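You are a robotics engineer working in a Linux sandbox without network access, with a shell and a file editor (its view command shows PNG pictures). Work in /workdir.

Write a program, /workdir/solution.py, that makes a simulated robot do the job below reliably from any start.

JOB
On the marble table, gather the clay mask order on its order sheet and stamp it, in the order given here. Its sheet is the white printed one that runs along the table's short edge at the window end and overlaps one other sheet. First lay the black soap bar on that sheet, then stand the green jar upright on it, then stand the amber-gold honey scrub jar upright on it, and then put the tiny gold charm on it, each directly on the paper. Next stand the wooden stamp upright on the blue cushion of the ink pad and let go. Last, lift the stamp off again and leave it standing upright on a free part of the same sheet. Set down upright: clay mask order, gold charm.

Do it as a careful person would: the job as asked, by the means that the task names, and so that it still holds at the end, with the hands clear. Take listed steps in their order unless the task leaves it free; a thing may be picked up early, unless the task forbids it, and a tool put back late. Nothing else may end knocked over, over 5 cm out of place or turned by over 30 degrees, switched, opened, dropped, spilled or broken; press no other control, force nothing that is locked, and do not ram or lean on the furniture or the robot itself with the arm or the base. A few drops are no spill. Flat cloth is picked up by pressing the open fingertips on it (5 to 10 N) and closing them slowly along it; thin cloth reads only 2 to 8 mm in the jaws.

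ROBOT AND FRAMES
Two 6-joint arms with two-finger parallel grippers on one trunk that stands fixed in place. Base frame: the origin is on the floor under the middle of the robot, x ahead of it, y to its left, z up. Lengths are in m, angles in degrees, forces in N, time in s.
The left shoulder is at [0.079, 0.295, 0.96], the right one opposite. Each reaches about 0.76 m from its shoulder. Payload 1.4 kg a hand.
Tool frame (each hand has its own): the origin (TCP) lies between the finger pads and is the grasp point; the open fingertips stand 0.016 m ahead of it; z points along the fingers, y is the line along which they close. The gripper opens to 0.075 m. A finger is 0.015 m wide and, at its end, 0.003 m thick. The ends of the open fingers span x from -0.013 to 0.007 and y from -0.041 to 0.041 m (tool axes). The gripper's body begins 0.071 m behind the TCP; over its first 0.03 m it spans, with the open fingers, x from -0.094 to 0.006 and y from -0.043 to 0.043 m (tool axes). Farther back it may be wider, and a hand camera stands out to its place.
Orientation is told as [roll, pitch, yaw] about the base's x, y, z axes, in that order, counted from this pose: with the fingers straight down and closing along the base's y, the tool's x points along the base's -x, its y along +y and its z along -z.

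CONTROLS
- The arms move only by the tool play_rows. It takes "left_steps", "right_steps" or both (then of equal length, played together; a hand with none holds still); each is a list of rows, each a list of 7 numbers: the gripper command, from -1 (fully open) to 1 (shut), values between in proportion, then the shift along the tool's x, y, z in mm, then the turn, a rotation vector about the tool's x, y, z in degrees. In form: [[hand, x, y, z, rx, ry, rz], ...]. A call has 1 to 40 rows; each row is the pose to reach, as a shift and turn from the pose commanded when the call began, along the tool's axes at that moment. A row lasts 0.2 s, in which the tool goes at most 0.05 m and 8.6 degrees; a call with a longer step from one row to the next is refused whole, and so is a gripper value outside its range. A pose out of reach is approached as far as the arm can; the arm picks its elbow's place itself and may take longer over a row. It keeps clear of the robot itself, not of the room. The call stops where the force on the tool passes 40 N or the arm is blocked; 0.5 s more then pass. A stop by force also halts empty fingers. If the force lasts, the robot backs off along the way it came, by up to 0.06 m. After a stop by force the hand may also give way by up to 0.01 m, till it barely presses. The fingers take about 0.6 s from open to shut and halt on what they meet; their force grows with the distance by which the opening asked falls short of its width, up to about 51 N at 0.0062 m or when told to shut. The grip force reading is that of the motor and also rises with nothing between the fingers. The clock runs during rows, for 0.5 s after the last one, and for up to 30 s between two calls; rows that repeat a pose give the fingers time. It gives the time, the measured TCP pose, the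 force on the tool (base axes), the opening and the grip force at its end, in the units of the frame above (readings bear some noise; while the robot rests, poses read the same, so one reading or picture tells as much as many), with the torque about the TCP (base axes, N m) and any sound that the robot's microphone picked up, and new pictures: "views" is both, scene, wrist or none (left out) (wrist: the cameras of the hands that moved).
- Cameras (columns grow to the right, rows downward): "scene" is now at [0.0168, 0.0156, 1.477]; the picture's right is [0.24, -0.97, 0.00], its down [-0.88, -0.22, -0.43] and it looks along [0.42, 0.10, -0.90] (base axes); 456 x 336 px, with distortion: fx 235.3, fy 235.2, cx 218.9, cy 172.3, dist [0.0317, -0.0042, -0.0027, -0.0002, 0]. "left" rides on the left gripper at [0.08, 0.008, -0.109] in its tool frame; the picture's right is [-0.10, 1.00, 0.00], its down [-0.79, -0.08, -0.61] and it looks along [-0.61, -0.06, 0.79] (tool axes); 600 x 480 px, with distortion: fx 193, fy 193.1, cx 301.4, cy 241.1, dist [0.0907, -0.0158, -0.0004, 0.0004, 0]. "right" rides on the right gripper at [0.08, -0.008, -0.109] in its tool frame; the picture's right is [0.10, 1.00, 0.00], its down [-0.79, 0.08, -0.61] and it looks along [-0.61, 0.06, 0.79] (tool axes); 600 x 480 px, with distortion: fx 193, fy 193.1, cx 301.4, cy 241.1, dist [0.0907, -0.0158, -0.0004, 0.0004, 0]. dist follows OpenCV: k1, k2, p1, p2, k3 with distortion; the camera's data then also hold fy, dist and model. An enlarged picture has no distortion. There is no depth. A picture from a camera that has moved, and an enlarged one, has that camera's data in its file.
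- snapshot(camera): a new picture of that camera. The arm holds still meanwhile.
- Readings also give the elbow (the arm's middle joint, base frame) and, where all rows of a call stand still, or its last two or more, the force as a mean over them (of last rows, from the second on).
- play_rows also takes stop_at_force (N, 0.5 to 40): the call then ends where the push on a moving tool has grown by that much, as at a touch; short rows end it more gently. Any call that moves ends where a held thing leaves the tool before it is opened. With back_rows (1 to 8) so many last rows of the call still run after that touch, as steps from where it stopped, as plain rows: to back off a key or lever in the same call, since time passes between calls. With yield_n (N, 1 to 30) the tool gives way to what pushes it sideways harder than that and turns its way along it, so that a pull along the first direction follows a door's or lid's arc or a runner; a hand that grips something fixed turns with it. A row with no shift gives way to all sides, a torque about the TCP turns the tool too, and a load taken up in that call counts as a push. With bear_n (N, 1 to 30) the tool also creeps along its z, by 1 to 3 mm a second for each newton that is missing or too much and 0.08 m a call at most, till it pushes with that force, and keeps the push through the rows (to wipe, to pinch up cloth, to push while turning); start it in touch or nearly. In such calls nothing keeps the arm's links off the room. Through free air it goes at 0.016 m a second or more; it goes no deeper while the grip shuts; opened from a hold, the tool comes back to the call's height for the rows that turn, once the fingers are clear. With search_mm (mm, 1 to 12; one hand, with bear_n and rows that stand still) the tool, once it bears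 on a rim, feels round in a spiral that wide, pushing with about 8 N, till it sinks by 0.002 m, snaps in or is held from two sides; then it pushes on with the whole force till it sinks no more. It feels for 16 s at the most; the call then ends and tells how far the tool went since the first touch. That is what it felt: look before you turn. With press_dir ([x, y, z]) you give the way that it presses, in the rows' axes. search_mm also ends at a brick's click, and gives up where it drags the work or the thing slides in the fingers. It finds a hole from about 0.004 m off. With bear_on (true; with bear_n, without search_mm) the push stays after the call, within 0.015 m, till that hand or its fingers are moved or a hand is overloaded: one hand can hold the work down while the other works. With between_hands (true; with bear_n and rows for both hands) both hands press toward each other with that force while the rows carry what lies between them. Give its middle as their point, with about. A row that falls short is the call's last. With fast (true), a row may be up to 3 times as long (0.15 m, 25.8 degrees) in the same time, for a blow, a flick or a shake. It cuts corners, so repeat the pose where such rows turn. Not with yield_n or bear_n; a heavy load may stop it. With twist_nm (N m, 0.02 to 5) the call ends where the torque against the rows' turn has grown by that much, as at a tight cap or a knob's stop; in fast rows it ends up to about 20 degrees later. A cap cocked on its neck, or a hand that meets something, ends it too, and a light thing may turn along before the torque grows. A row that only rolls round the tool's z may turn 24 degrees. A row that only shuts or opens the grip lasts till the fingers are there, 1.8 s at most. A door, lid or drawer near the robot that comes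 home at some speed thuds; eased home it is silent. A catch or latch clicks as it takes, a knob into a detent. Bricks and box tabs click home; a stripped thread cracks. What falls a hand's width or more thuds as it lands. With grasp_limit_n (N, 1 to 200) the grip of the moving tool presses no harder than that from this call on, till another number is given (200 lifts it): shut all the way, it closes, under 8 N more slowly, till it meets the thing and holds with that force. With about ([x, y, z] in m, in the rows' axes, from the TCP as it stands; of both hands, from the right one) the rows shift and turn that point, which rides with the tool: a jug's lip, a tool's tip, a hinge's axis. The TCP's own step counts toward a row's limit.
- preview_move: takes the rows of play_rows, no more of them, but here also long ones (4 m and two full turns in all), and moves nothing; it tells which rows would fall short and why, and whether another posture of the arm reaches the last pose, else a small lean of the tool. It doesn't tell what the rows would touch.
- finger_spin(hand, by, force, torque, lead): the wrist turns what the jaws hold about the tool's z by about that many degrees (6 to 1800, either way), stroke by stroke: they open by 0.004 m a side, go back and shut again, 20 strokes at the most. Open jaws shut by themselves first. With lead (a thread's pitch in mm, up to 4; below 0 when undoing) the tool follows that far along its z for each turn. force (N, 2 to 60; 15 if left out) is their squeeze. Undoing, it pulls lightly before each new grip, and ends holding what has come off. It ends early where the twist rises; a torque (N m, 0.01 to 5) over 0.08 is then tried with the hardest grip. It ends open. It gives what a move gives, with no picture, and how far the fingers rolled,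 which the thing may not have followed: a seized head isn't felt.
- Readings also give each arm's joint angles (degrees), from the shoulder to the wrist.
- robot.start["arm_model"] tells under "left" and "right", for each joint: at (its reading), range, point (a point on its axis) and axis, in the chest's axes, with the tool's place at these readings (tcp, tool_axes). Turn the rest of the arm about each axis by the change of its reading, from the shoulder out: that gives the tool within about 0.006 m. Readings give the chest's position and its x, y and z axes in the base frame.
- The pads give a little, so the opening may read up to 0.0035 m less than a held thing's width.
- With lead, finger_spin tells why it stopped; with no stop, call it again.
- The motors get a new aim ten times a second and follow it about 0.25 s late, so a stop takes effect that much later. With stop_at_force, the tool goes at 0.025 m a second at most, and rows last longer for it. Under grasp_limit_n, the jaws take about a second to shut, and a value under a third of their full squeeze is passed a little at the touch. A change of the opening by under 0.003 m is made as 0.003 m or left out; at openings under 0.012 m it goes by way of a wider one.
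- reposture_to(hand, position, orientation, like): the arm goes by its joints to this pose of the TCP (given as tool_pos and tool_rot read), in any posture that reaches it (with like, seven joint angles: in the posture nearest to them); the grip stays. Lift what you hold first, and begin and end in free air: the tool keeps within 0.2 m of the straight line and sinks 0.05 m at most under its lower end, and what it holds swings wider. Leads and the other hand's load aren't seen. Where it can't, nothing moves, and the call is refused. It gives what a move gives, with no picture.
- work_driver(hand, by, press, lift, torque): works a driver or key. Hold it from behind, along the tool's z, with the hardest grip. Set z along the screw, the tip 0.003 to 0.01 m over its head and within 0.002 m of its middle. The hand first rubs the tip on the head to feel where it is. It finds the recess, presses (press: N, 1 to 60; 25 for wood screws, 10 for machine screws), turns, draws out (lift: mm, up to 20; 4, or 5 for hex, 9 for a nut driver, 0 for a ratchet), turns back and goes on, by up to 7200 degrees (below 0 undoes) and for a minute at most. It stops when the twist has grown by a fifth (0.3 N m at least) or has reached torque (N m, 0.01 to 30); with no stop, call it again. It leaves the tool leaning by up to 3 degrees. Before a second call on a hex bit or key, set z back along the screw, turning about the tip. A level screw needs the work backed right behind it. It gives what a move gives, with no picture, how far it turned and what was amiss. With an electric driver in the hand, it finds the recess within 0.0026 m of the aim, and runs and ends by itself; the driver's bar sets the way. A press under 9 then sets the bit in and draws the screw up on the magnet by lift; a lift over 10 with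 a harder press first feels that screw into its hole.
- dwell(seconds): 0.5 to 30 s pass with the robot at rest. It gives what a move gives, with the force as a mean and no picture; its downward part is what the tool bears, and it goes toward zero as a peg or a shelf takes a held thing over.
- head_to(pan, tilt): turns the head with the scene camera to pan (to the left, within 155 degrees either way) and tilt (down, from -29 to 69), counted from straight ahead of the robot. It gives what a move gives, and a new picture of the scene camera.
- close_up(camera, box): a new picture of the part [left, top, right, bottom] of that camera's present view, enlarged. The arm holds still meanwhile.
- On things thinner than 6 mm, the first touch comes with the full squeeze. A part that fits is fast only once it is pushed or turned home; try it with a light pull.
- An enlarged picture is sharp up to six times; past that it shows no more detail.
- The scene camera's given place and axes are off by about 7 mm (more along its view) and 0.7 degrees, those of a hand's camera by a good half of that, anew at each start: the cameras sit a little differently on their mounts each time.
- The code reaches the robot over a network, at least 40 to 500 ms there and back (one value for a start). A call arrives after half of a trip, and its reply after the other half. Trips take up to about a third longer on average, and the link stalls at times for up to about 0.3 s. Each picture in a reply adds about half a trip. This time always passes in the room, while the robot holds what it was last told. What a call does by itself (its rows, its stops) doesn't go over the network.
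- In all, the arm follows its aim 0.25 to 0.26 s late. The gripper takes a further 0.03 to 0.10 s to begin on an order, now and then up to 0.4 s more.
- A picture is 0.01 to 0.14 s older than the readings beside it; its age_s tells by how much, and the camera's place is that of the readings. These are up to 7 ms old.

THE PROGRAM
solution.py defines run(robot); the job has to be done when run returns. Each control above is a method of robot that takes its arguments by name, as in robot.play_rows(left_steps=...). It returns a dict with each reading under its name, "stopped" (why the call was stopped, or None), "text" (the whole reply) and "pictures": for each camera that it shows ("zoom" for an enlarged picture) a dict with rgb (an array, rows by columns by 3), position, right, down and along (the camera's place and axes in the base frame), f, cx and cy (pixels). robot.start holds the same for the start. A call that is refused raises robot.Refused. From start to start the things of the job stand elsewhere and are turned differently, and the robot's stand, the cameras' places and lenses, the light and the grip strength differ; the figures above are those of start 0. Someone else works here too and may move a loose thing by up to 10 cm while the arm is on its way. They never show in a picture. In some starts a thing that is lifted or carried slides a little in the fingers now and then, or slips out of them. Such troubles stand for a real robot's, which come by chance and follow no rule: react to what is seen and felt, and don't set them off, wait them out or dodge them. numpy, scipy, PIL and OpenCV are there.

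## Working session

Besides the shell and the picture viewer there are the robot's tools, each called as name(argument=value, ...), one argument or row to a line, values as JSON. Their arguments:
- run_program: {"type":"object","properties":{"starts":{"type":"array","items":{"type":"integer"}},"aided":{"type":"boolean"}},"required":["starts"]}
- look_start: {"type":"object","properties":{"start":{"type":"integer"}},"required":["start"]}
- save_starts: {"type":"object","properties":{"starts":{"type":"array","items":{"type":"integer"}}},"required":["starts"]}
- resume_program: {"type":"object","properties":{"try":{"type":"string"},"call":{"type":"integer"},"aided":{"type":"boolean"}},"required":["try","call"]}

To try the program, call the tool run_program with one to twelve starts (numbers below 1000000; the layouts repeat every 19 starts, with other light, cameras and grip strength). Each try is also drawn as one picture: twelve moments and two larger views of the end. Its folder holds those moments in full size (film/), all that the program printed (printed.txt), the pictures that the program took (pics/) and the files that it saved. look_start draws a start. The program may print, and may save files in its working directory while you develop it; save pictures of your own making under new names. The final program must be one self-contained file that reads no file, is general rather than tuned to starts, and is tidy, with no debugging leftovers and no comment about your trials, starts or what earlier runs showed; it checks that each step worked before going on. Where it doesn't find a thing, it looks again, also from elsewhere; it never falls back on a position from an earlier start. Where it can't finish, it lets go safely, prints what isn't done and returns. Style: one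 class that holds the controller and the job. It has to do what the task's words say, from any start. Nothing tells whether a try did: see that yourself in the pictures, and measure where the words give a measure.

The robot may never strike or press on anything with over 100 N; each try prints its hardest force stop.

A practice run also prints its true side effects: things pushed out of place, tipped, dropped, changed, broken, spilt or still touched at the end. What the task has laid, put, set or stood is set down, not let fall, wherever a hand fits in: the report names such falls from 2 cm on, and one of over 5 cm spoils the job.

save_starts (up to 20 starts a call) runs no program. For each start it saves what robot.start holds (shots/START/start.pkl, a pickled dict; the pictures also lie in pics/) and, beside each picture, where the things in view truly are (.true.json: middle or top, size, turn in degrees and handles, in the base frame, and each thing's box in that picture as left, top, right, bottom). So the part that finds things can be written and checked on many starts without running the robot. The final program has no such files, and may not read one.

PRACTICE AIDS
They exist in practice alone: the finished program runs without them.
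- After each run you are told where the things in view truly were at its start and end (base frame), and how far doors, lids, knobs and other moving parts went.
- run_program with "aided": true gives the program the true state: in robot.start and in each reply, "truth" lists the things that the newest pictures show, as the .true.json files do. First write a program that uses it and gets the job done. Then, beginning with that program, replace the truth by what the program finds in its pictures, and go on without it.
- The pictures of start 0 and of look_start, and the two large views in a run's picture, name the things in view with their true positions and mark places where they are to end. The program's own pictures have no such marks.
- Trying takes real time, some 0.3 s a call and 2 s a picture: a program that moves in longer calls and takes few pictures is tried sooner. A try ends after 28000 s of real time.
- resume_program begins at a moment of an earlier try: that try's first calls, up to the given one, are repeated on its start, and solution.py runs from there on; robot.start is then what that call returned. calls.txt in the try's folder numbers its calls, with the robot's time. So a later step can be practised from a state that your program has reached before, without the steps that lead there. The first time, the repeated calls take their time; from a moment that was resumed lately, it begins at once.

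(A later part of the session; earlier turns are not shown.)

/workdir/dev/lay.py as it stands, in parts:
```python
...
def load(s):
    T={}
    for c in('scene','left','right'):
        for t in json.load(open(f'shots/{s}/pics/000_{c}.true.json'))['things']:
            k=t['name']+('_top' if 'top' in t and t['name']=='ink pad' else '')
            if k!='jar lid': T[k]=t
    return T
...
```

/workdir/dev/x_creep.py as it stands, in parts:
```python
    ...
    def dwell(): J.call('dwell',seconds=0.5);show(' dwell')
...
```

```bash
cd /workdir && ls runs | tail -30; cat dev/rec.py dev/dbg.py dev/lib.py dev/sub.py dev/track.py dev/judge.py dev/brief.sh dev/cropat.py dev/rep.py
```

```text
060_start221
061_start214
062_start214
062_start220
063_start210
063_start213
063_start214
063_start218
064_start210
065_start210
066_start210
067_start210
068_start210
069_start210
070_start210
070_start213
070_start218
071_start210
071_start213
071_start218
072_start222
072_start223
072_start224
072_start225
072_start226
072_start227
072_start228
072_start229
072_start230
072_start231
import pickle,time,traceback
np.set_printoptions(precision=2,suppress=True,linewidth=220)
class Recorder:
    def __init__(s,robot): s.robot=robot;s.start=robot.start;s.Refused=robot.Refused;s.i=0;s.log=[('start',{},robot.start)]
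    def __getattr__(s,name):
        def f(**kw):
            r=getattr(s.robot,name)(**kw);s.log.append((name,kw,r));s.i+=1;return r
        return f
    def save(s):
        out=[]
        for n,kw,r in s.log:
            r=dict(r);r['pictures']={k:{**p,'rgb':cv2.imencode('.png',np.asarray(p['rgb'],np.uint8))[1]} for k,p in r.get('pictures',{}).items()};out.append((n,kw,r))
        pickle.dump(out,open('log.pkl','wb'))
import sys
SHOTS=False
class Debug(MaskOrder):
    lines=[]
    def say(s,*a): s.lines.append(f"[{getattr(s.robot,'i',len(s.robot.log)-1)}] "+' '.join(str(x) for x in a))
    def note(s,tag,arm,x,name):
        R=s.reading;d=arm and arm.side
        if tag=='plan':
            z=x.grip_rot[:,2];s.say('PLAN',name,d,'cost',round(float(x.cost),1),'tilt',round(np.degrees(np.arccos(-z[2]))),'to',x.place[:2]*1000)
        elif tag=='map':
            s.say('MAP',' '.join(f"{k[:5]}({1000*t.pos[0]:.0f},{1000*t.pos[1]:.0f} {t.score:.2f} {x.support[k]:.1f})" for k,t in s.things.items()),f"sheet {x.support['order sheet']:.1f}")
        elif tag=='search':
            s.say(' search',name and (name.name,name.pos*1000,round(float(name.score),2)))
        elif tag=='look':
            s.say(' look',round(x.share,2),np.degrees(x.twist[:3]).round(1),(x.twist[3:]*1000).round(1),' '.join(f"{k[:5]} {v:.1f}/{x.points[k]}" for k,v in x.support.items() if x.points[k]),((x.things[name].pos-s.things[name].pos)[:2]*1000).round(1) if name in s.things else '')
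        elif tag=='text': s.say(' ',x)
        else:
            s.say(' ',tag,name,((s.tool(arm).pos-x)*1000).round(1),'F',R[d+'_force'],'w',R[d+'_opening'],R[d+'_grip_force'])
            if SHOTS and tag in('at','grip','down','open'): s.robot.close_up(camera=d,box=[200,160,400,320])
def run(robot):
    robot=Recorder(robot);J=Debug(robot)
    try: J.run()
    except Exception: traceback.print_exc(file=sys.stdout)
    robot.save();open('notes.txt','w').write('\n'.join(J.lines)+'\n')
import glob,pickle,sys,time
for _f in sorted(glob.glob('/workdir/src/[0-9]*.py')): exec(compile(open(_f).read(),_f,'exec'))
sys.path.insert(0,'/workdir/dev')
from mont import mont
np.set_printoptions(precision=4,suppress=True,linewidth=200)
def draw(view,things,scale=1,fit=True):
    im=np.clip(view.rgb[...,::-1],0,255).astype(np.uint8).copy()
    im[view.blind>0]=im[view.blind>0]//2+np.array([40,0,0],np.uint8)
    im=cv2.resize(im,None,fx=scale,fy=scale,interpolation=cv2.INTER_CUBIC)
    line=outline(view,things)
    if len(line.points):
        off,seen=edge_offsets(view,line,3)
        for p,o,s in zip(line.pixels,off,seen):
            q=((p+0.5)*scale-0.5)*8
            cv2.circle(im,(int(q[0]),int(q[1])),6,(0,255,0) if s and abs(o)<1.2 else (0,0,255),-1,cv2.LINE_AA,3)
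    return im
TRUE={'soap bar':'soap','clay mask jar':'green jar','scrub jar':'amber jar','cream jar':'cream jar','small gold charm':'charm','rubber stamp':'stamp','ink pad':'ink pad','clay mask order sheet':'order sheet'}
def truth_of(replies):
    T={}
    for r in replies:
        for t in r.get('truth',[]):
            n=TRUE.get(t['name'])
            if n=='ink pad':
                if 'top' in t: T[n]=(np.array(t['top']),t['yaw'])
            elif n: T[n]=(np.array(t['centre']),t.get('yaw',0))
    return T
def load_log(run):
    log=pickle.load(open(f'/workdir/runs/{run}/log.pkl','rb'))
    for n,kw,r in log:
        for p in r.get('pictures',{}).values(): p['rgb']=cv2.imdecode(p['rgb'],1)
    return log
class Replay:
    class Refused(Exception): pass
    def __init__(s,run): s.log=load_log(run);s.start=s.log[0][2];s.i=0
    def __getattr__(s,name):
        def f(**kw):
            s.i+=1
            if s.i>=len(s.log): raise EOFError
            n,k,r=s.log[s.i];assert n==name,(s.i,n,name);return r
        return f
    def truth(s,upto=None): return truth_of([r for _,_,r in s.log[:upto]])
def sub(f,a,b,n=1):
    f='/workdir/src/'+f;s=open(f).read();assert s.count(a)==n,(f,s.count(a),a);open(f,'w').write(s.replace(a,b))
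def between(f,a,b,new):
    f='/workdir/src/'+f;s=open(f).read();i=s.index(a);j=s.index(b,i) if b else len(s);open(f,'w').write(s[:i]+new+s[j:])
exec(open('/workdir/dev/lib.py').read())
log=load_log(sys.argv[1]);last={}
for i,(n,kw,r) in enumerate(log):
    for t in r.get('truth',[]):
        k=t['name']+('_top' if 'top' in t else '')
        if k not in TRUE and k!='ink pad_top': continue
        if len(sys.argv)>2 and not any(a in k for a in sys.argv[2:]): continue
        v=np.r_[np.array(t.get('centre',t.get('top')))*1000,t.get('yaw',0),t.get('tilt',0)]
        if k not in last or np.abs(v-last[k]).max()>1.5: print(i,r.get('clock'),n,k,v.round().tolist());last[k]=v
"judge aided logs: margins on sheet / pad, tilts, gaps, how far things were nudged while not held"
exec(open('/workdir/dev/lib.py').read())
np.set_printoptions(precision=0)
NAMES=['soap','green jar','amber jar','charm','stamp']
def inside(c,p):
    c=np.array(c)[:,:2];m=c.mean(0);d=[]
    for a,b in zip(c,np.roll(c,-1,0)):
        n=unit(np.array([b[1]-a[1],a[0]-b[0]]));n*=np.sign(n@(m-a));d.append((p[:,:2]-a)@n)
    return np.min(d,0)
def body(n,t):
    b=thing_at(n,t['centre'],np.radians(t['yaw']));return b
for run in sys.argv[1:]:
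    log=pickle.load(open(f'/workdir/runs/{run}/log.pkl','rb'));S={};held=None;pad=[];nudge={};top={};J=MaskOrder.__new__(MaskOrder);J.reading=log[0][2];first={};seq=[];maxt={}
    for i,(n,kw,r) in enumerate(log):
        J.reading={**J.reading,**r};old=dict(S)
        for t in r.get('truth',[]):
            k=TRUE.get(t['name'],t['name'])
            if k=='ink pad' and 'top' not in t: continue
            S[k]=t;first.setdefault(k,t)
        was=held
        if n=='play_rows':
            s='left' if 'left_steps' in kw else 'right';shut=kw[s+'_steps'][-1][0]>0.99
            if shut and held is None: held=min([k for k in NAMES if k in S],key=lambda k:np.linalg.norm(S[k]['centre']-J.read_tool(s).pos))
            if not shut and held: seq.append(held[:2]);held=None
        for k in NAMES+['cream jar']:
            if k in S: maxt[k]=max(maxt.get(k,0),S[k]['tilt'])
            if k in S and k in old and k not in(held,was):
                d=np.linalg.norm(np.array(S[k]['centre'])-old[k]['centre'])*1000
                if d>4: nudge.setdefault(k[:5],[]).append(f"{d:.0f}@{i}")
        if held and held in S: top[held]=max(top.get(held,0),S[held]['centre'][2]-first[held]['centre'][2])
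        if n=='snapshot' and kw['camera']=='scene' and 'stamp' in S and S['stamp']['centre'][2]>0.808:
            P=thing_at('ink pad',S['ink pad']['top'],np.radians(S['ink pad']['yaw']));b=body('stamp',S['stamp'])
            pad.append(f"{1000*room_on(P,[],to_world(b,b.solids[0].corners)):.0f}t{S['stamp']['tilt']}")
    B={k:body(k,S[k]) for k in NAMES if k in S};pts={k:to_world(b,np.vstack([p.at for p in b.solids])) for k,b in B.items()}
    m=[f"{1000*inside(S['order sheet']['own_corners'],pts[k]).min():.0f}" for k in B]
    sh=np.array(S['order sheet']['own_corners']);sh0=np.array(first['order sheet']['own_corners'])
    other=S.get('bath salts order sheet');om=''
    if other: om=f" oth {min(-1000*inside(other['own_corners'],pts[k]).max() for k in B):.0f}"
    gap=min((clearance(np.c_[pts[k],0*pts[k][:,0]],[B[j] for j in B if j!=k]),k) for k in B)
    print(run[4:],'.'.join(seq),'| in',' '.join(m)+om,'| tilt',[S[k]['tilt'] for k in B],'max',max(maxt.values()),'| gap',round(gap[0]*1000),'| pad',' '.join(pad),'| sheet',round(1000*np.abs(sh-sh0).max()),'| high',[round(1000*top.get(k,0)) for k in NAMES],'|',nudge)
for r in "$@"; do echo "== $r"; cat runs/$r/printed.txt | head -20; grep -v -e look -e touch -e MAP runs/$r/notes.txt | sed 's/ F \[[^]]*\]//' | cut -c1-110 | awk '/PLAN/{printf "\n%s |",$0;next}{ $1=""; printf "%s;",$0}' | sed 's/  */ /g; s/ green jar \[/[/g; s/ amber jar \[/[/g; s/ soap \[/[/g; s/ charm \[/[/g; s/ stamp \[/[/g'; echo; done
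exec(open('/workdir/dev/lib.py').read())
run=sys.argv[1];P=np.array([float(sys.argv[2]),float(sys.argv[3]),0.76]);R=float(sys.argv[4]);idx=[int(a) for a in sys.argv[5:]]
log=load_log(run);ims=[]
for i,(n,kw,r) in enumerate(log):
    if i in idx:
        for k,p in r.get('pictures',{}).items():
            v=view_of(p);c=project(v,P);h=int(R*v.focal[0]/np.linalg.norm(P-v.pos))
            im=cv2.getRectSubPix(np.asarray(p['rgb'])[...,::-1].copy(),(2*h,2*h),tuple(map(float,c)))
            im=cv2.resize(im,(400,400),interpolation=cv2.INTER_CUBIC);cv2.putText(im,f'{i}{k}',(5,20),0,0.6,(0,0,255));ims.append(im)
while len(ims)%3: ims.append(0*ims[0])
cv2.imwrite('/workdir/v/crop.png',np.vstack([np.hstack(ims[i:i+3]) for i in range(0,len(ims),3)]))
exec(open('/workdir/dev/lib.py').read())
src=open('/workdir/dev/dbg.py').read();exec(src[:src.index('def run(')])
R=Replay(sys.argv[1]);J=Debug(R)
try: J.run()
except (EOFError,AssertionError) as e: print('end',e)
print('\n'.join(l[:200] for l in J.lines if 'look' in l and int(l[1:l.index(']')])>=int(sys.argv[2])))
```

```bash
cd /workdir && for r in 072_start223 072_start231; do echo == $r; grep -n -m 24 "" runs/$r/notes.txt | cut -c1-200 | tail -19; python3 dev/track.py $r soap | head -20; sed -n 40,62p runs/$r/calls.txt | cut -c1-160; done
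```

```text
== 072_start223
6:[30]  look 0.92 [ 0.7 -0.   0.2] [-4.8 -1.9  0.3] table 1.0/127 soap 0.8/117 [-0.1  0.1]
7:[32]  look 0.83 [0.  0.1 0.1] [-1.8 -0.3 -0.7] table 0.8/122 soap 1.0/101 charm 0.0/5 [-0.1 -0.8]
8:[35]  look 0.79 [ 1.4 -2.   0.3] [-1.7 -1.1  2.2] table 0.9/90 soap 0.7/75 charm 0.0/5 [-0.4 -1.1]
9:[35]   at soap [-6.  -0.4 -0.1] F [-9.4, -1.3, 1.6] w 0.075 0.1
10:[36]   grip soap [-6.2 -2.9 -3.7] F [-0.4, -0.2, 0.6] w 0.0554 25.8
11:[40]  look 0.7 [-2.6  0.8  0. ] [ 5.1 -4.4 -2. ] table 0.6/88 order 0.9/70 other 0.4/149 place 1.0/46 green 0.9/167 amber 0.6/47 
12:[44]   touch 0.007 [ 0.3 -1.1 -2.7] F [-0.4, -0.6, 4.3] w 0.0554 25.5
13:[44]   down soap [ 0.3 -1.1 -2.7] F [-0.4, -0.6, 4.3] w 0.0554 25.5
14:[47]   settle 0.72/54 [556.4 -35.3  -2.2] F [-3.3, -3.9, 6.4] w 0.0557 5.0
15:[49]   settle 0.67/52 [556.2 -35.5  -2. ] F [4.6, 4.3, 2.0] w 0.0557 5.0
16:[51]   settle 0.71/51 [556.2 -35.4  -2.1] F [4.7, 3.0, 2.1] w 0.0557 4.9
17:[53]   settle 0.90/50 [555.5 -34.7  -2. ] F [-2.7, -4.0, 2.1] w 0.0557 4.6
18:[55]   settle 0.96/53 [555.2 -34.4  -2. ] F [-3.2, -3.0, 1.8] w 0.0557 5.1
19:[60]   open  [0. 0. 0.] F [0.7, 0.2, -0.6] w 0.0747 0.1
20:[67] MAP ink p(243,157 1.07 0.9) green(498,-120 1.21 0.9) amber(433,-57 1.22 0.8) cream(487,308 1.21 0.9) soap(566,-37 0.76 0.1) stamp(412,257 1.21 0.9) charm(705,-168 1.19 1.0) sheet 1.0
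21:[69]  search ('soap', array([569.41, -35.35, 760.3 ]), 0.83)
22:[71]  search ('soap', array([570.66, -35.35, 760.3 ]), 0.84)
23:[73]  search ('soap', array([602.58, -82.26, 760.  ]), 0.64)
24:[75]  search ('soap', array([570.66, -35.35, 760.3 ]), 0.8)
0 0.0 start soap bar [690.0, -313.0, 772.0, 134.0, 0.0]
36 72.3 play_rows soap bar [688.0, -315.0, 772.0, 135.0, 0.0]
37 74.3 play_rows soap bar [682.0, -316.0, 826.0, 135.0, 1.0]
38 75.7 play_rows soap bar [685.0, -312.0, 833.0, 136.0, 1.0]
39 80.2 play_rows soap bar [569.0, -54.0, 843.0, 140.0, 0.0]
41 83.2 play_rows soap bar [567.0, -48.0, 796.0, 140.0, 2.0]
42 84.5 play_rows soap bar [563.0, -52.0, 773.0, 139.0, 1.0]
44 87.7 play_rows soap bar [566.0, -51.0, 773.0, 139.0, 2.0]
54 96.6 play_rows soap bar [564.0, -50.0, 774.0, 139.0, 1.0]
56 98.3 play_rows soap bar [618.0, -76.0, 788.0, -36.0, 90.0]
40 80.3 s snapshot
41 83.2 s play_rows
42 84.5 s play_rows
43 86.1 s play_rows
44 87.7 s play_rows
45 88.8 s play_rows
46 90.2 s play_rows
47 90.2 s snapshot
48 91.9 s play_rows
49 91.9 s snapshot
50 93.5 s play_rows
51 93.6 s snapshot
52 95.2 s play_rows
53 95.3 s snapshot
54 96.6 s play_rows
55 96.7 s snapshot
56 98.3 s play_rows
57 99.4 s play_rows
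58 100.6 s play_rows
59 101.8 s play_rows
60 103.1 s play_rows
61 105.9 s play_rows
62 112.7 s play_rows
== 072_start231
6:[30]  look 0.8 [0.2 0.4 0.3] [-1.2 -2.5 -1.3] table 0.8/183 order 0.9/40 other 0.6/83 place 1.0/57 soap 0.8/115 [ 0.  -0.5]
7:[32]  look 0.85 [ 0.1 -0.   0.1] [0.7 0.2 0.1] table 0.8/189 order 1.0/32 other 0.5/73 place 0.8/51 soap 1.0/98 charm 1.0/41 [0.7 0.2]
8:[36]  look 0.75 [-0.  -0.1  0. ] [0.4 1.  0.1] table 0.7/191 order 1.0/27 other 0.5/69 place 0.7/47 soap 0.8/83 charm 1.0/42 [ 0.7 -0. ]
9:[36]   at soap [0.3 1.6 0.7] F [-1.0, 0.4, 1.8] w 0.0749 0.1
10:[37]   grip soap [ 0.7  1.6 -2. ] F [2.1, 0.1, 2.0] w 0.055 20.9
11:[40]  look 0.75 [-0.4  0.2 -0.1] [-0.9 -1.8 -3.5] table 0.6/99 order 1.0/137 other 0.1/37 place 0.9/67 green 0.7/68 cream 0.8/45 charm 0.8/17 
12:[44]   touch 0.007 [ 0.5  0.7 -0.7] F [6.8, 4.9, -1.8] w 0.055 20.5
13:[44]   down soap [ 0.5  0.7 -0.7] F [6.8, 4.9, -1.8] w 0.055 20.5
14:[47]   settle 0.95/135 [651.8  -2.1  -0.9] F [6.8, 3.2, -1.0] w 0.055 5.3
15:[49]   settle 0.92/136 [652.1  -2.   -1.1] F [7.5, 3.7, -0.9] w 0.055 5.1
16:[51]   settle 0.91/137 [651.8  -2.1  -1.2] F [7.7, 2.7, -1.3] w 0.055 5.0
17:[53]   settle 0.91/137 [651.9  -2.1  -1.2] F [7.4, 3.4, -1.3] w 0.055 4.2
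18:[55]   settle 0.92/133 [651.7  -2.3  -1.1] F [7.5, 3.7, -0.9] w 0.055 4.7
19:[60]   open  [0. 0. 0.] F [2.1, 1.7, -2.2] w 0.0749 0.0
20:[67] MAP ink p(370,230 1.19 0.8) green(529,-22 1.20 0.9) amber(466,42 1.20 0.8) cream(525,406 1.19 1.0) soap(690,50 0.87 1.0) stamp(447,302 1.16 0.9) charm(629,-114 1.17 1.0) sheet 1.0
21:[69]  search ('soap', array([651.96,  -6.75, 760.3 ]), 0.68)
22:[72]  search ('soap', array([685.33,  57.23, 760.  ]), 0.8)
23:[73] PLAN soap right cost 20.3 tilt 52 to [555.72 116.62]
24:[75]  look 0.82 [-0.4  0.3  0.2] [-0.7 -1.2 -5. ] table 0.8/167 order 1.0/71 other 0.5/127 place 0.9/99 cream 0.9/75 soap 1.0/90 [0.1 1.3]
0 0.0 start soap bar [720.0, -178.0, 772.0, 8.0, 0.0]
37 75.1 play_rows soap bar [719.0, -175.0, 772.0, 9.0, 0.0]
38 76.5 play_rows soap bar [716.0, -176.0, 791.0, 9.0, 1.0]
39 79.9 play_rows soap bar [657.0, -6.0, 797.0, 37.0, 1.0]
41 81.7 play_rows soap bar [654.0, -2.0, 788.0, 37.0, 0.0]
42 83.0 play_rows soap bar [652.0, -2.0, 776.0, 37.0, 0.0]
43 84.4 play_rows soap bar [654.0, 0.0, 772.0, 36.0, 0.0]
44 86.0 play_rows soap bar [656.0, 1.0, 773.0, 37.0, 2.0]
45 87.8 play_rows soap bar [655.0, 1.0, 772.0, 37.0, 0.0]
56 98.0 play_rows soap bar [691.0, 50.0, 772.0, 45.0, 180.0]
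81 160.8 play_rows soap bar [691.0, 51.0, 774.0, 45.0, 177.0]
82 163.0 play_rows soap bar [689.0, 50.0, 847.0, 45.0, 177.0]
83 166.1 play_rows soap bar [558.0, 111.0, 839.0, 18.0, 176.0]
85 168.9 play_rows soap bar [555.0, 116.0, 790.0, 18.0, 177.0]
86 170.1 play_rows soap bar [556.0, 118.0, 789.0, 18.0, 177.0]
87 171.6 play_rows soap bar [555.0, 118.0, 781.0, 18.0, 177.0]
88 173.2 play_rows soap bar [552.0, 117.0, 774.0, 18.0, 177.0]
90 176.3 play_rows soap bar [551.0, 118.0, 774.0, 16.0, 177.0]
98 183.6 play_rows soap bar [550.0, 120.0, 774.0, 17.0, 177.0]
100 185.6 play_rows soap bar [550.0, 120.0, 772.0, 17.0, 180.0]
40 80.1 s snapshot
41 81.7 s play_rows
42 83.0 s play_rows
43 84.4 s play_rows
44 86.0 s play_rows
45 87.8 s play_rows
46 89.3 s play_rows
47 89.4 s snapshot
48 90.8 s play_rows
49 90.9 s snapshot
50 92.3 s play_rows
51 92.5 s snapshot
52 93.9 s play_rows
53 94.0 s snapshot
54 95.5 s play_rows
55 95.6 s snapshot
56 98.0 s play_rows
57 99.2 s play_rows
58 100.5 s play_rows
59 101.7 s play_rows
60 103.2 s play_rows
61 106.2 s play_rows
62 113.8 s play_rows
```

```bash
cd /workdir && grep -n -A16 "def settle" src_bak7/60_job.py; grep -n -A14 "def let_go" src_bak7/60_job.py; grep -n -A12 "def set_down" src_bak7/60_job.py; cat dev/exp4.py; ls dev; ls runs | wc -l
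```

```text
435:    def settle(self, arm, level):
436-        """Press a thing that has been set down, in a slack grip and ever harder, till it has sunk flat."""
437-        aim = tool_pose(arm.side, arm.target, arm.errors)
438-        self.set_opening(arm, 0.0, grasp_limit_n=1)
439-        for depth in (0.006, 0.014, 0.022, 0.03):
440-            self.press(arm, aim.pos, aim.rot, depth)
441-            width = self.call("dwell", seconds=10.0)[f"{arm.side}_opening"]
442-            self.note("settle", arm, level * UP, "")
443-            if self.tool(arm).pos[2] < level + 0.0015:
444-                break
445-        self.set_opening(arm, width + 0.005)
446-
447-    def let_go(self, arm):
448-        """Stop pressing, open the fingers by stages, and lift their tips off the paper before the last."""
449-        arm.held, arm.target = None, self.read_joints(arm.side)
450-        width = self.set_opening(arm, arm.opening)
451-        for opening in (width + 0.003, width + 0.008):
447:    def let_go(self, arm):
448-        """Stop pressing, open the fingers by stages, and lift their tips off the paper before the last."""
449-        arm.held, arm.target = None, self.read_joints(arm.side)
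450-        width = self.set_opening(arm, arm.opening)
451-        for opening in (width + 0.003, width + 0.008):
452-            self.set_opening(arm, np.clip(opening, 0.013, FULL_OPENING))
453-        tool = self.tool(arm)
454-        self.line_to(arm, tool.pos + 0.004 * UP, tool.rot)
455-        self.set_opening(arm, arm.clear_opening)
456-        self.note("open", arm, self.tool(arm).pos, "")
457-
458-    def put(self, arm, onto, way, lenient):
459-        """Carry the held thing to its place, look whether that is still free, and set it down."""
460-        place = to_local(self.surface(onto)[0], way.place)
461-        self.carry(arm, way.pos, way.rot)
424:    def set_down(self, arm, pos, rot):
425-        """Lower the held thing till it stands. Only the soap is pressed, as pressing drags and ripples the paper."""
426-        if arm.held.name == "soap":
427-            self.touch_down(arm, pos, rot)
428-        else:
429-            self.descend(arm, pos, rot, [0.016, 0.008, 0.003, 0.0])
430-        self.note("down", arm, pos, arm.held.name)
431-        thing = carried(self.tool(arm), arm.held)
432-        thing.pos[2], thing.rot = (pos + rot @ arm.held.pos)[2], turn_about(2, yaw_of(thing.rot))
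433-        self.things[thing.name], arm.held = thing, None
434-
435-    def settle(self, arm, level):
436-        """Press a thing that has been set down, in a slack grip and ever harder, till it has sunk flat."""
RANDOM=[False];_transfers=transfers
def transfers(thing,*a,**k):
    ways=_transfers(thing,*a,**k)
    if RANDOM[0] and len(ways.cost):
        ways.cost=ways.cost+np.random.uniform(0,2.5,5000)[ways.spot]-3*np.linalg.norm(ways.place-thing.pos,axis=1)
    return ways
TN={'soap':'soap bar','charm':'small gold charm','sheet':'clay mask order sheet'}
class Exp(MaskOrder):
    T={};home=None;line='';twist=np.zeros(3)
    def call(s,c,**k):
        r=super().call(c,**k)
        for t in r.get('truth',[]): s.T[t['name']]=t
        return r
    def surface(s,name): return (s.home,[]) if name=='home' else super().surface(name)
    def note(s,tag,arm,x,name):
        if tag in('at','grip','down','settle'):
            t=s.T[TN[s.name]];e=(s.tool(arm).pos-x)*1000;h=unit(np.cross(s.tool(arm).rot[:,1],UP))
            if tag=='at': s.c0=np.array(t['centre']);s.x=x;s.line+=f" [{e@h:.0f},{e[2]:.1f}]" if s.name=='charm' else ''
            if tag=='grip' and s.name=='charm': e=(s.tool(arm).pos-s.x)*1000;s.line+=f" g[{e@h:.0f},{e[2]:.1f}] w{s.reading[arm.side+'_opening']*1000:.1f} f{(t['centre']-s.c0)@h*1000:.0f} T{t['tilt']}"
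            if tag in('down','settle'): s.line+=f" {tag[0]}[{e[2]:.1f}] z{t['centre'][2]*1000-760:.0f} T{t['tilt']}";s.c1=np.array(t['centre'])
    def set_down(s,arm,pos,rot):
        if arm.held.name=='soap':
            h=unit(np.cross(rot[:,1],UP));rot=turn(s.twist[0]*h+s.twist[1]*rot[:,1])@rot
        super().set_down(arm,pos,rot)
    def move(s,name,onto):
        s.name=name;thing=s.things[name];others={k:v for k,v in s.things.items() if k!=name};found=[];sh0=np.array(s.T[TN['sheet']]['own_corners'])
        for arm in s.arms:
            grips=grips_on(thing,arm,s.obstacles(others),USUAL_GRIPS,s.random)
            if name=='charm' and len(grips.cost): grips.cost=grips.cost+s.lean*np.arccos(-grips.rot[:,2,2])
            if len(grips.cost): found.append(transfers(thing,arm,grips,*s.surface(onto),s.obstacles(others),s.random))
        ways=Record(**{key:np.concatenate([vars(w)[key] for w in found]) for key in vars(found[0])});way=subset(ways,ways.cost.argmin())
        arm=next(a for a in s.arms if a.side==way.side);s.line=f"{name[0]}>{onto[0]} {arm.side[0]} t{np.degrees(np.arccos(-way.rot[2,2])):.0f}";s.c1=np.zeros(3)
        try:
            s.approach(arm,name,way,False);s.grasp(arm,name,way);pos=s.put(arm,onto,way,True)
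            if name=='soap': s.settle(arm,pos[2])
        except SETBACKS as e: s.line+=' !'+str(e)[-40:]
        s.clear_hands();s.map_things(s.head_top_view(s.picture('scene')));t=s.T[TN[name]]
        if name not in s.things: s.search(name)
        print(s.line,f"=> T{t['tilt']} mv{np.linalg.norm((t['centre']-s.c1)[:2])*1000:.0f} sh{np.abs(s.T[TN['sheet']]['own_corners']-sh0).max()*1000:.0f}",np.degrees(s.twist[:2]).round() if name=='soap' else '')
        return t['tilt']<30 or t['tilt']>170
    def work(s):
        s.clear_hands();s.map_things(s.find_workplace())
        for arm in s.arms: s.calibrate(arm)
        s.survey();RANDOM[0]=True;s.done=list(STEPS);rng=np.random.default_rng()
        s.home=Record(name='home',pos=s.things['charm'].pos.copy(),rot=np.eye(3),solids=[block(0.07,0.07,-0.0002,0.0)])
        for k in range(NC):
            s.lean=rng.choice([0,0,-10])
            if not s.move('charm',('order sheet','home')[k%2]): break
        for k in range(NS):
            s.twist=np.radians([[0,8],[0,-8],[6,0]][k%3])*rng.choice([-1,1])
            if not s.move('soap','order sheet'): break
def run(robot): Exp(robot).run()
NC,NS=10,0
bad1.pkl
bad2.pkl
base.py
brief.sh
build.py
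camerr.py
crop.py
cropat.py
dbg.py
drops.py
e1.py
e2.py
e3.py
e4.py
e5.py
e6.py
err19.pkl
err4.pkl
err7.pkl
exp.py
exp2.py
exp3.py
exp4.py
exp5.py
exp6.py
exp7.py
exp8.py
exp9.py
expo.py
expsum.py
feas.py
held1.pkl
held2.pkl
held_053_start200.pkl
held_053_start201.pkl
held_053_start202.pkl
held_053_start203.pkl
held_053_start204.pkl
held_053_start205.pkl
held_053_start206.pkl
held_053_start207.pkl
held_053_start208.pkl
held_053_start209.pkl
inhand.py
judge.py
kin0.py
lay.py
lib.py
map_008_start1.pkl
map_008_start11.pkl
map_008_start12.pkl
map_008_start15.pkl
map_008_start19.pkl
map_008_start7.pkl
mont.py
ov.py
rec.py
rel.py
rep.py
sheet.py
slip.py
states.pkl
states.py
sub.py
t1.py
t10.py
t11.py
t12.py
t13.py
t14.py
t15.py
t16.py
t17.py
t2.py
t3.py
t4.py
t5.py
t6.py
t7.py
t8.py
t9.py
tips.py
track.py
truths.pkl
worlds.py
x_creep.py
x_drop.py
x_search.py
x_slack.py
x_soap.py
x_soap2.py
x_soap3.py
228
```

```bash
cd /workdir && cat > dev/soapstat.py <<'E'
"for all aided logs: each soap release, what preceded, and the outcome"
import glob,pickle,sys,os
import numpy as np
for run in sorted(os.listdir('/workdir/runs')):
    f=f'/workdir/runs/{run}/log.pkl'
    if not os.path.exists(f) or run[:3]<sys.argv[1]: continue
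    log=pickle.load(open(f,'rb'));S=None;R={};held=False;out=[]
    for i,(n,kw,r) in enumerate(log):
        old=S;oldR=dict(R);R.update(r)
        for t in r.get('truth',[]):
            if t['name']=='soap bar': S=t
        if n=='play_rows' and S and old:
            s='left' if 'left_steps' in kw else 'right';shut=kw[s+'_steps'][-1][0]>0.99
            near=np.linalg.norm(np.array(old['centre'])-oldR[s+'_tool_pos'])<0.045
            if shut and near and R[s+'_opening']>0.045: held=True
            elif held and not shut:
                held=False
                d=np.linalg.norm(np.array(S['centre'])-old['centre'])*1000
                out.append(f"{i}:z{1000*old['centre'][2]:.0f}t{old['tilt']} g{oldR[s+'_grip_force']:.0f}"+(f" ->{d:.0f}mm t{S['tilt']} !!" if d>4 else ''))
    if out: print(run,' | '.join(out))
E
python3 dev/soapstat.py 030 2>&1 | tail -90
```

```text
039_start38 42:z772t0 g5
039_start39 51:z772t0 g6
039_start40 40:z773t1 g5
039_start41 42:z773t1 g6
039_start42 44:z777t7 g5 ->5mm t0 !!
039_start43 39:z772t0 g0 | 68:z772t0 g2
039_start44 44:z773t1 g5
039_start45 42:z772t0 g5
040_start46 41:z773t1 g5
040_start47 40:z772t1 g5
040_start48 40:z772t0 g5
040_start49 49:z773t1 g5
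040_start50 41:z772t0 g5
040_start51 40:z772t0 g5
040_start53 40:z772t0 g5
040_start54 40:z773t1 g5
040_start55 40:z773t1 g4
040_start56 40:z773t2 g6
040_start57 40:z773t1 g4
044_start109 76:z773t2 g5
044_start130 47:z774t2 g5
044_start138 47:z772t1 g4
044_start159 40:z772t0 g27 | 69:z772t0 g1
044_start52 59:z773t1 g6 ->4mm t0 !!
044_start56 48:z773t1 g5 ->5mm t0 !!
045_start58 47:z772t0 g6
045_start59 47:z773t0 g5
045_start60 49:z772t0 g4
045_start61 53:z773t1 g5
045_start62 47:z773t1 g6 ->6mm t0 !!
045_start63 57:z772t1 g5
045_start64 47:z772t0 g5
045_start65 49:z772t0 g2
045_start66 47:z772t0 g6
045_start67 47:z772t0 g5
047_start73 40:z772t0 g16 | 69:z773t1 g5
049_start76 47:z772t0 g4
049_start78 47:z772t0 g3
052_start21 40:z772t0 g5
052_start31 40:z772t0 g5 | 71:z773t1 g5 | 103:z773t2 g5
052_start34 41:z773t3 g5 | 72:z774t5 g6 | 103:z772t0 g6
053_start200 61:z772t0 g4
053_start201 47:z772t1 g5
053_start202 52:z772t0 g5
053_start203 52:z773t1 g4
053_start204 76:z775t6 g4 ->85mm t180 !! | 141:z772t180 g3
053_start205 47:z772t0 g45 | 77:z772t0 g6
053_start206 48:z772t0 g5
053_start207 47:z772t0 g6
053_start208 40:z772t0 g1 | 70:z772t0 g5
053_start209 48:z772t0 g5
060_start210 48:z773t1 g5
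060_start211 47:z772t0 g5
060_start212 47:z773t1 g5
060_start213 47:z772t0 g4
060_start214 47:z772t0 g6
060_start215 47:z773t1 g6
060_start216 47:z772t0 g4
060_start217 48:z772t0 g5
060_start218 49:z773t0 g6
060_start219 48:z772t0 g4
060_start220 56:z772t0 g5
060_start221 50:z774t3 g4
072_start222 59:z773t1 g5
072_start223 56:z774t1 g5 ->62mm t90 !!
072_start224 56:z773t1 g5
072_start226 56:z772t0 g2
072_start227 56:z773t1 g3
072_start228 55:z772t0 g5
072_start229 55:z772t1 g6
072_start230 61:z773t1 g5
072_start231 56:z772t0 g5 ->62mm t180 !! | 100:z774t177 g5
```

```bash
cd /workdir && cp solution.py dev/last_dbg.py && python3 - <<'E'
import pickle
for run in ('072_start223','072_start231'):
    log=pickle.load(open(f'/workdir/runs/{run}/log.pkl','rb'))
    for i in range(41,61):
        n,kw,r=log[i]
        if n=='play_rows':
            s='left' if 'left_steps' in kw else 'right'
            rows=kw[s+'_steps']
            print(run[-3:],i,s,len(rows),[round(x,2) for x in rows[-1]],{k:v for k,v in kw.items() if 'steps' not in k},r[s+'_tool_pos'],r[s+'_tool_rot'],r[s+'_opening'],r.get('sound'),r['text'][-0:0])
    print(log[56][2]['text'][-600:])
E
```

```text
223 41 right 9 [1.0, 46.76, 4.01, 31.79, -0.91, -0.14, 1.76] {} [0.5638, -0.0455, 0.7967] [-2.2, -48.1, -35.0] 0.0554 None 
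223 42 right 4 [1.0, 20.1, -5.79, 14.46, 1.24, 0.65, -1.43] {} [0.5605, -0.0498, 0.7741] [-4.3, -48.3, -33.9] 0.0554 None 
223 43 right 5 [1.0, 6.01, 0.31, 5.26, -0.0, -0.0, 0.0] {} [0.5605, -0.0489, 0.7734] [-4.4, -48.5, -33.7] 0.0554 None 
223 44 right 5 [1.0, 8.01, -0.03, 1.13, 0.01, -0.1, -0.0] {} [0.5622, -0.0478, 0.7736] [-3.9, -49.3, -34.1] 0.0554 None 
223 45 right 3 [1.0, -0.01, 0.0, -0.0, -0.0, -0.0, 0.0] {'grasp_limit_n': 1} [0.5631, -0.0489, 0.7729] [-4.2, -50.4, -34.1] 0.0557 None 
223 46 right 4 [1.0, 7.0, 0.03, 0.93, -0.01, -0.04, -0.0] {} [0.5619, -0.0473, 0.7726] [-4.2, -51.2, -34.1] 0.0557 None 
223 48 right 3 [1.0, -10.01, 3.19, -8.79, -1.19, 0.52, 1.15] {} [0.5618, -0.0476, 0.773] [-3.2, -51.2, -34.8] 0.0557 None 
223 50 right 3 [1.0, -0.7, -0.31, 0.25, 0.01, 0.07, 0.07] {} [0.5618, -0.0476, 0.773] [-3.2, -51.2, -34.8] 0.0557 None 
223 52 right 3 [1.0, -0.18, -0.17, 0.2, 0.02, 0.03, 0.07] {} [0.5611, -0.0471, 0.7733] [-3.0, -50.8, -35.3] 0.0557 None 
223 54 right 3 [1.0, -1.56, 0.52, -0.93, 0.02, 0.01, 0.03] {} [0.561, -0.0468, 0.7734] [-3.0, -50.5, -35.2] 0.0557 None 
223 56 right 3 [-0.62, -0.0, 0.0, -0.0, -0.0, -0.0, 0.0] {} [0.5618, -0.0453, 0.7736] [-2.4, -50.5, -35.6] 0.0606 None 
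223 57 right 3 [-0.7, -14.04, 3.64, -1.6, 0.11, -3.08, 1.07] {} [0.5643, -0.0449, 0.7762] [-1.5, -51.0, -36.6] 0.0637 None 
223 58 right 3 [-0.83, -0.0, 0.0, -0.0, -0.0, -0.0, 0.0] {} [0.5648, -0.0449, 0.7763] [-1.2, -51.1, -36.9] 0.0686 None 
223 59 right 3 [-0.83, -11.72, 3.39, -3.99, -0.13, -1.27, 1.21] {} [0.5678, -0.045, 0.7805] [-1.0, -51.7, -37.5] 0.0686 None 
223 60 right 3 [-1.0, -0.01, 0.01, -0.01, -0.0, -0.0, 0.0] {} [0.568, -0.0449, 0.7809] [-0.6, -51.9, -38.0] 0.0747 None 
50.6, 6.1, 0.0, 93.9, 80.4, 89.9, -4.8]
left_elbow: [0.091, 0.337, 1.2221]
right_tool_pos: [0.5618, -0.0453, 0.7736]
right_tool_rot: [-2.4, -50.5, -35.6]
right_force: [-2.9, -2.5, 1.5]
right_mean force: [-2.51, -2.81, 1.79]
right_wrist_torque: [-0.07, -0.14, -0.03]
right_opening: 0.0606
right_grip_force: 0.3
right_joint angles: [36.9, 69.2, 0.0, 50.7, 43.3, 138.4, 66.0]
right_elbow: [0.2728, -0.14, 1.054]
right joints allow a turn about the tool's z of: [50.0, -40.0]
chest position: [-0.0, 0.0, 0.9601]
chest axes: [[1.0, 0.0, 0.0], [0.0, 1.0, 0.0], [0.0, 0.0, 1.0]]
head pan, tilt: [-0.1, 51.9]
231 41 right 4 [1.0, 15.51, 5.79, 10.04, -0.3, 0.4, 0.51] {} [0.6512, 0.0011, 0.8002] [2.8, -48.5, 35.8] 0.055 None 
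231 42 right 3 [1.0, 14.6, -1.76, 10.56, 0.48, 0.73, 0.74] {} [0.6492, 0.0014, 0.7883] [3.0, -48.3, 35.1] 0.055 None 
231 43 right 4 [1.0, 8.61, -0.18, 6.11, -0.03, 0.26, 0.05] {} [0.6515, 0.002, 0.7841] [3.2, -48.8, 34.6] 0.055 None 
231 44 right 5 [1.0, -13.44, -2.65, -10.07, 0.16, -2.07, -0.66] {} [0.6538, 0.0017, 0.7862] [3.0, -50.2, 34.8] 0.055 None 
231 45 right 3 [1.0, 0.01, -0.0, 0.0, -0.0, 0.0, 0.0] {'grasp_limit_n': 1} [0.6532, 0.0008, 0.7849] [3.1, -50.1, 34.7] 0.0554 None 
231 46 right 4 [1.0, 7.2, -0.39, 0.84, 0.0, 0.0, -0.0] {} [0.6529, 0.0006, 0.7844] [2.8, -51.0, 35.0] 0.055 None 
231 48 right 3 [1.0, 2.06, -1.15, -0.08, -0.02, 0.12, 0.02] {} [0.6529, 0.0003, 0.7844] [2.8, -51.2, 35.1] 0.055 None 
231 50 right 3 [1.0, 0.14, -0.17, -0.48, -0.05, 0.02, -0.03] {} [0.6523, 0.0, 0.7844] [2.8, -51.1, 35.0] 0.055 None 
231 52 right 3 [1.0, 0.2, 0.06, -0.29, -0.03, 0.04, -0.01] {} [0.6523, -0.0001, 0.7844] [2.8, -51.1, 35.0] 0.055 None 
231 54 right 3 [1.0, 0.05, 0.01, -0.15, -0.03, 0.01, -0.02] {} [0.6519, -0.0004, 0.7844] [2.8, -51.2, 35.1] 0.055 None 
231 56 right 3 [-0.6, 0.0, -0.0, 0.0, -0.0, 0.0, 0.0] {} [0.6513, 0.0009, 0.7839] [2.9, -51.2, 35.1] 0.0602 None 
231 57 right 3 [-0.69, -14.62, 3.22, -0.49, 0.15, -2.48, 0.0] {} [0.6542, 0.0021, 0.7874] [2.7, -52.1, 35.2] 0.0634 None 
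231 58 right 3 [-0.82, -0.0, 0.0, -0.0, 0.0, -0.0, -0.0] {} [0.6538, 0.0025, 0.7873] [2.6, -52.2, 35.3] 0.0682 None 
231 59 right 3 [-0.82, -7.74, 0.57, -2.18, 0.03, -0.99, -0.2] {} [0.6554, 0.0024, 0.79] [2.5, -52.7, 35.4] 0.0682 None 
231 60 right 3 [-1.0, -0.01, 0.0, -0.01, 0.0, -0.0, -0.0] {} [0.6549, 0.0034, 0.7912] [2.6, -52.8, 35.3] 0.0749 None 
: [-50.6, 6.4, 0.0, 93.4, 80.6, 89.8, -4.9]
left_elbow: [0.0909, 0.3379, 1.222]
right_tool_pos: [0.6513, 0.0009, 0.7839]
right_tool_rot: [2.9, -51.2, 35.1]
right_force: [0.5, -0.4, -0.2]
right_mean force: [0.05, 0.21, -0.06]
right_wrist_torque: [-0.01, 0.0, 0.0]
right_opening: 0.0602
right_grip_force: 0.0
right_joint angles: [24.7, 70.1, 0.0, 52.3, 7.3, 79.1, -6.6]
right_elbow: [0.3041, -0.188, 1.05]
right joints allow a turn about the tool's z of: [120.0, -110.0]
chest position: [0.0001, -0.0001, 0.96]
chest axes: [[1.0, 0.0, 0.0], [0.0, 1.0, 0.0], [0.0, 0.0, 1.0]]
head pan, tilt: [0.0, 52.1]
```

```bash
cd /workdir && cat > dev/rel2.py <<'E'
import numpy as np
MODE="@@"
def run(robot):
    R=dict(robot.start);side='right'
    def show(tag,r):
        R.update(r)
        t=[t for t in r.get('truth',[]) if t['name']=='soap bar']
        print(tag,[(np.round(np.array(x['centre'])*1000).tolist(),x['tilt']) for x in t],R[side+'_tool_pos'],R[side+'_force'],R[side+'_opening'],R[side+'_grip_force'])
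    from scipy.spatial.transform import Rotation
    def rows(g,d=(0,0,0),n=3,**k):
        rot=Rotation.from_euler('xyz',R[side+'_tool_rot'],degrees=True).as_matrix()@np.diag([-1.,1,-1])
        s=rot.T@np.array(d,float)
        return robot.play_rows(**{side+'_steps':[[g,*(s*(i+1)/n).tolist(),0,0,0] for i in range(n)]},**k)
    show('start',robot.start);g=1.0;w=R[side+'_opening']
    for m in MODE.split():
        if m[0]=='d': show(m,robot.dwell(seconds=float(m[1:])))
        if m[0]=='u': show(m,rows(g,(0,0,float(m[1:]))))
        if m[0]=='o': g=1-2*(w+float(m[1:])/1000)/0.075;show(m,rows(g))
        if m[0]=='g': show(m,rows(g,grasp_limit_n=float(m[1:])))
E
cat > dev/mode.sh <<'E'
sed "s/@@/$1/" /workdir/dev/rel2.py > /workdir/solution.py
E
sh dev/mode.sh "o5 d1"
```

```text
(no output)
```

resume_program(
  try="072_start231",
  call=55,
  aided=true,
)

```text
start 231: the program ran to its end; ended at 100 s after 2 calls; force stops 0; side effects: none; picture: runs/073_start231/film.png
truly, at the start (base frame, m): soap bar middle [0.72, -0.178, 0.772], turned 8.0 degrees; clay mask order sheet middle [0.634, 0.092, 0.76], its own corners [[0.607, 0.272, 0.76], [0.455, 0.126, 0.76], [0.662, -0.088, 0.76], [0.813, 0.058, 0.76]], 100% lying open; clay mask jar middle [0.53, -0.021, 0.784], turned -135.0 degrees; scrub jar middle [0.467, 0.043, 0.786], turned -135.0 degrees; small gold charm middle [0.629, -0.113, 0.769], turned -108.0 degrees; rubber stamp middle [0.449, 0.303, 0.798], turned 62.0 degrees; ink pad top [0.371, 0.23, 0.774], turned -145.0 degrees; ink pad middle [0.392, 0.201, 0.768], turned -145.0 degrees; jar lid middle [0.467, 0.043, 0.809], turned -135.0 degrees; jar lid middle [0.527, 0.407, 0.807], turned -120.0 degrees; cream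 jar middle [0.527, 0.407, 0.785], turned -120.0 degrees; jar lid middle [0.53, -0.021, 0.805], turned -135.0 degrees
truly, at the end (base frame, m): soap bar middle [0.652, -0.004, 0.772], turned 38.0 degrees; clay mask order sheet middle [0.634, 0.091, 0.76], its own corners [[0.605, 0.27, 0.76], [0.455, 0.123, 0.76], [0.662, -0.089, 0.76], [0.812, 0.058, 0.76]], 100% lying open; clay mask jar middle [0.53, -0.021, 0.784], turned -135.0 degrees; scrub jar middle [0.467, 0.043, 0.786], turned -135.0 degrees; small gold charm middle [0.629, -0.113, 0.769], turned -108.0 degrees; rubber stamp middle [0.449, 0.303, 0.798], turned 62.0 degrees; ink pad top [0.371, 0.23, 0.774], turned -145.0 degrees; jar lid middle [0.53, -0.021, 0.805], turned -135.0 degrees; jar lid middle [0.467, 0.043, 0.809], turned -135.0 degrees; bath salts order sheet middle [0.785, 0.16, 0.76], its own corners [[0.751, -0.018, 0.76], [0.965, 0.188, 0.76], [0.819, 0.339, 0.76], [0.605, 0.133, 0.76]], 100% lying open; packed mailer middle [0.926, -0.125, 0.782], turned -135.0 degrees; ink pad middle [0.392, 0.201, 0.768], turned -145.0 degrees; jar lid middle [0.527, 0.407, 0.807], turned -120.0 degrees; cream jar middle [0.527, 0.407, 0.785], turned -120.0 degrees; placemat middle [0.762, 0.399, 0.762], its own corners [[0.679, 0.622, 0.762], [0.615, 0.395, 0.762], [0.69, 0.173, 0.763], [0.887, 0.394, 0.762]], 100% lying open; packed mailer middle [1.074, 0.125, 0.803], turned -135.0 degrees
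start [([654.0, 0.0, 772.0], 0)] [0.6522, -0.0003, 0.7842] [7.6, 4.1, -0.2] 0.055 4.8
o5 [([652.0, -4.0, 772.0], 0)] [0.6513, 0.0009, 0.7841] [-3.4, -1.8, 0.2] 0.0602 0.0
d1 [([652.0, -4.0, 772.0], 0)] [0.6514, 0.0009, 0.7841] [-2.5, -1.7, 1.0] 0.0602 0.0
```

```bash
cd /workdir && python3 dev/soapstat.py 000 2>&1 | awk '$1<"039"' | cut -c1-230; head -40 dev/x_soap3.py; ls runs | cut -c1-3 | uniq -c | awk '{printf "%s:%s ",$2,$1}'
```

```text
VARIANTS=['firm','loose']
N=40;SD=0.008
GRIPS['soap'].floor=0.008
class Debug(Debug):
    def true(s,n='soap bar'):
        t=[t for t in s.reading['truth'] if t['name']==n][0];return np.array(t['centre']),t.get('yaw'),t.get('tilt')
    def st(s):
        b=s.true();return f"{b[0][2]*1000-772:.0f}/{min(b[2],180-b[2])}"
    def soft(s,f,*a,**k):
        try: return f(*a,**k)
        except RuntimeError as e:
            s.a+='L' if 'left the tool' in str(e) else f'!{e}!'
    def ease(s,arm,left):
        q=s.read_joints(arm.side);gap=np.linalg.norm(tool_pose(arm.side,q).pos-tool_pose(arm.side,arm.target).pos)
        arm.target=q+(arm.target-q)*min(1,left/gap)
    def variant(s,v,arm,pos,rot):
        depth=s.touch_down(arm,pos,rot);s.a=s.st();arm.held=None;W=arm.side+'_opening';z0=s.tool(arm).pos[2]
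        if v=='firm': s.ease(arm,0.005);s.soft(s.set_opening,arm,0.0)
        else: s.soft(s.set_opening,arm,0.0,grasp_limit_n=1)
        s.a+=' '+s.st();before=s.true()
        s.soft(s.set_opening,arm,0.075,grasp_limit_n=200);s.a+=f"d{(z0-s.tool(arm).pos[2])*1000:.0f}"
        s.mid=s.true()
        t=s.tool(arm);arm.target=s.read_joints(arm.side);s.line_to(arm,t.pos+0.012*UP,t.rot)
        if np.linalg.norm(s.true()[0]-s.mid[0])>0.003: s.a+='late'
        return before
    def work(s):
        s.clear_hands();s.map_things(s.find_workplace())
        s.calibrate(s.arms[1]);s.arms=s.arms[1:];arm=s.arms[0];rng=np.random.default_rng(int(s.table.pos[0]*1e6));n=0;out={v:[] for v in VARIANTS};first=None;fails=0
        while n<N and fails<4:
          try:
            way=s.plan(STEPS[:1])
            if first is None: first=way
            else: way.pos,way.rot,way.place,way.yaw=way.grip_pos+(first.place-s.things['soap'].pos),way.grip_rot,first.place,yaw_of(s.things['soap'].rot)
            s.approach(arm,'soap',way,True);s.grasp(arm,'soap',way);s.carry(arm,way.pos,way.rot);s.look(arm);held=arm.held;off=(s.tool(arm).pos-s.true()[0])[:2]
            for k in range(6):
                v=VARIANTS[n%len(VARIANTS)];n+=1
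                rot=turn(rng.normal(0,SD,3)*[1,1,0.5])@way.rot;pos=way.pos+np.append(rng.normal(0,0.002,2),0)
                before=s.variant(v,arm,pos,rot)
                after=s.true();d=np.linalg.norm((after[0]-before[0])[:2])*1000
                out[v].append(s.a+f">{d:.0f}"+(f"T{after[2]}" if abs(after[2]-before[2])>10 else ''))
002:1 003:1 004:1 005:1 006:3 007:1 008:6 009:2 010:2 011:4 012:1 013:1 014:8 015:1 016:1 017:2 018:8 019:1 020:1 021:3 022:2 023:4 024:4 025:1 026:3 027:1 028:1 029:4 030:2 031:2 032:3 033:4 034:3 035:6 036:3 037:4 038:8 039:8 040:12 044:6 045:10 046:6 047:1 048:8 049:2 050:3 051:2 052:3 053:10 054:1 055:3 056:3 057:2 058:1 059:2 060:12 061:1 062:2 063:4 064:1 065:1 066:1 067:1 068:1 069:1 070:3 071:3 072:10 073:1 
```

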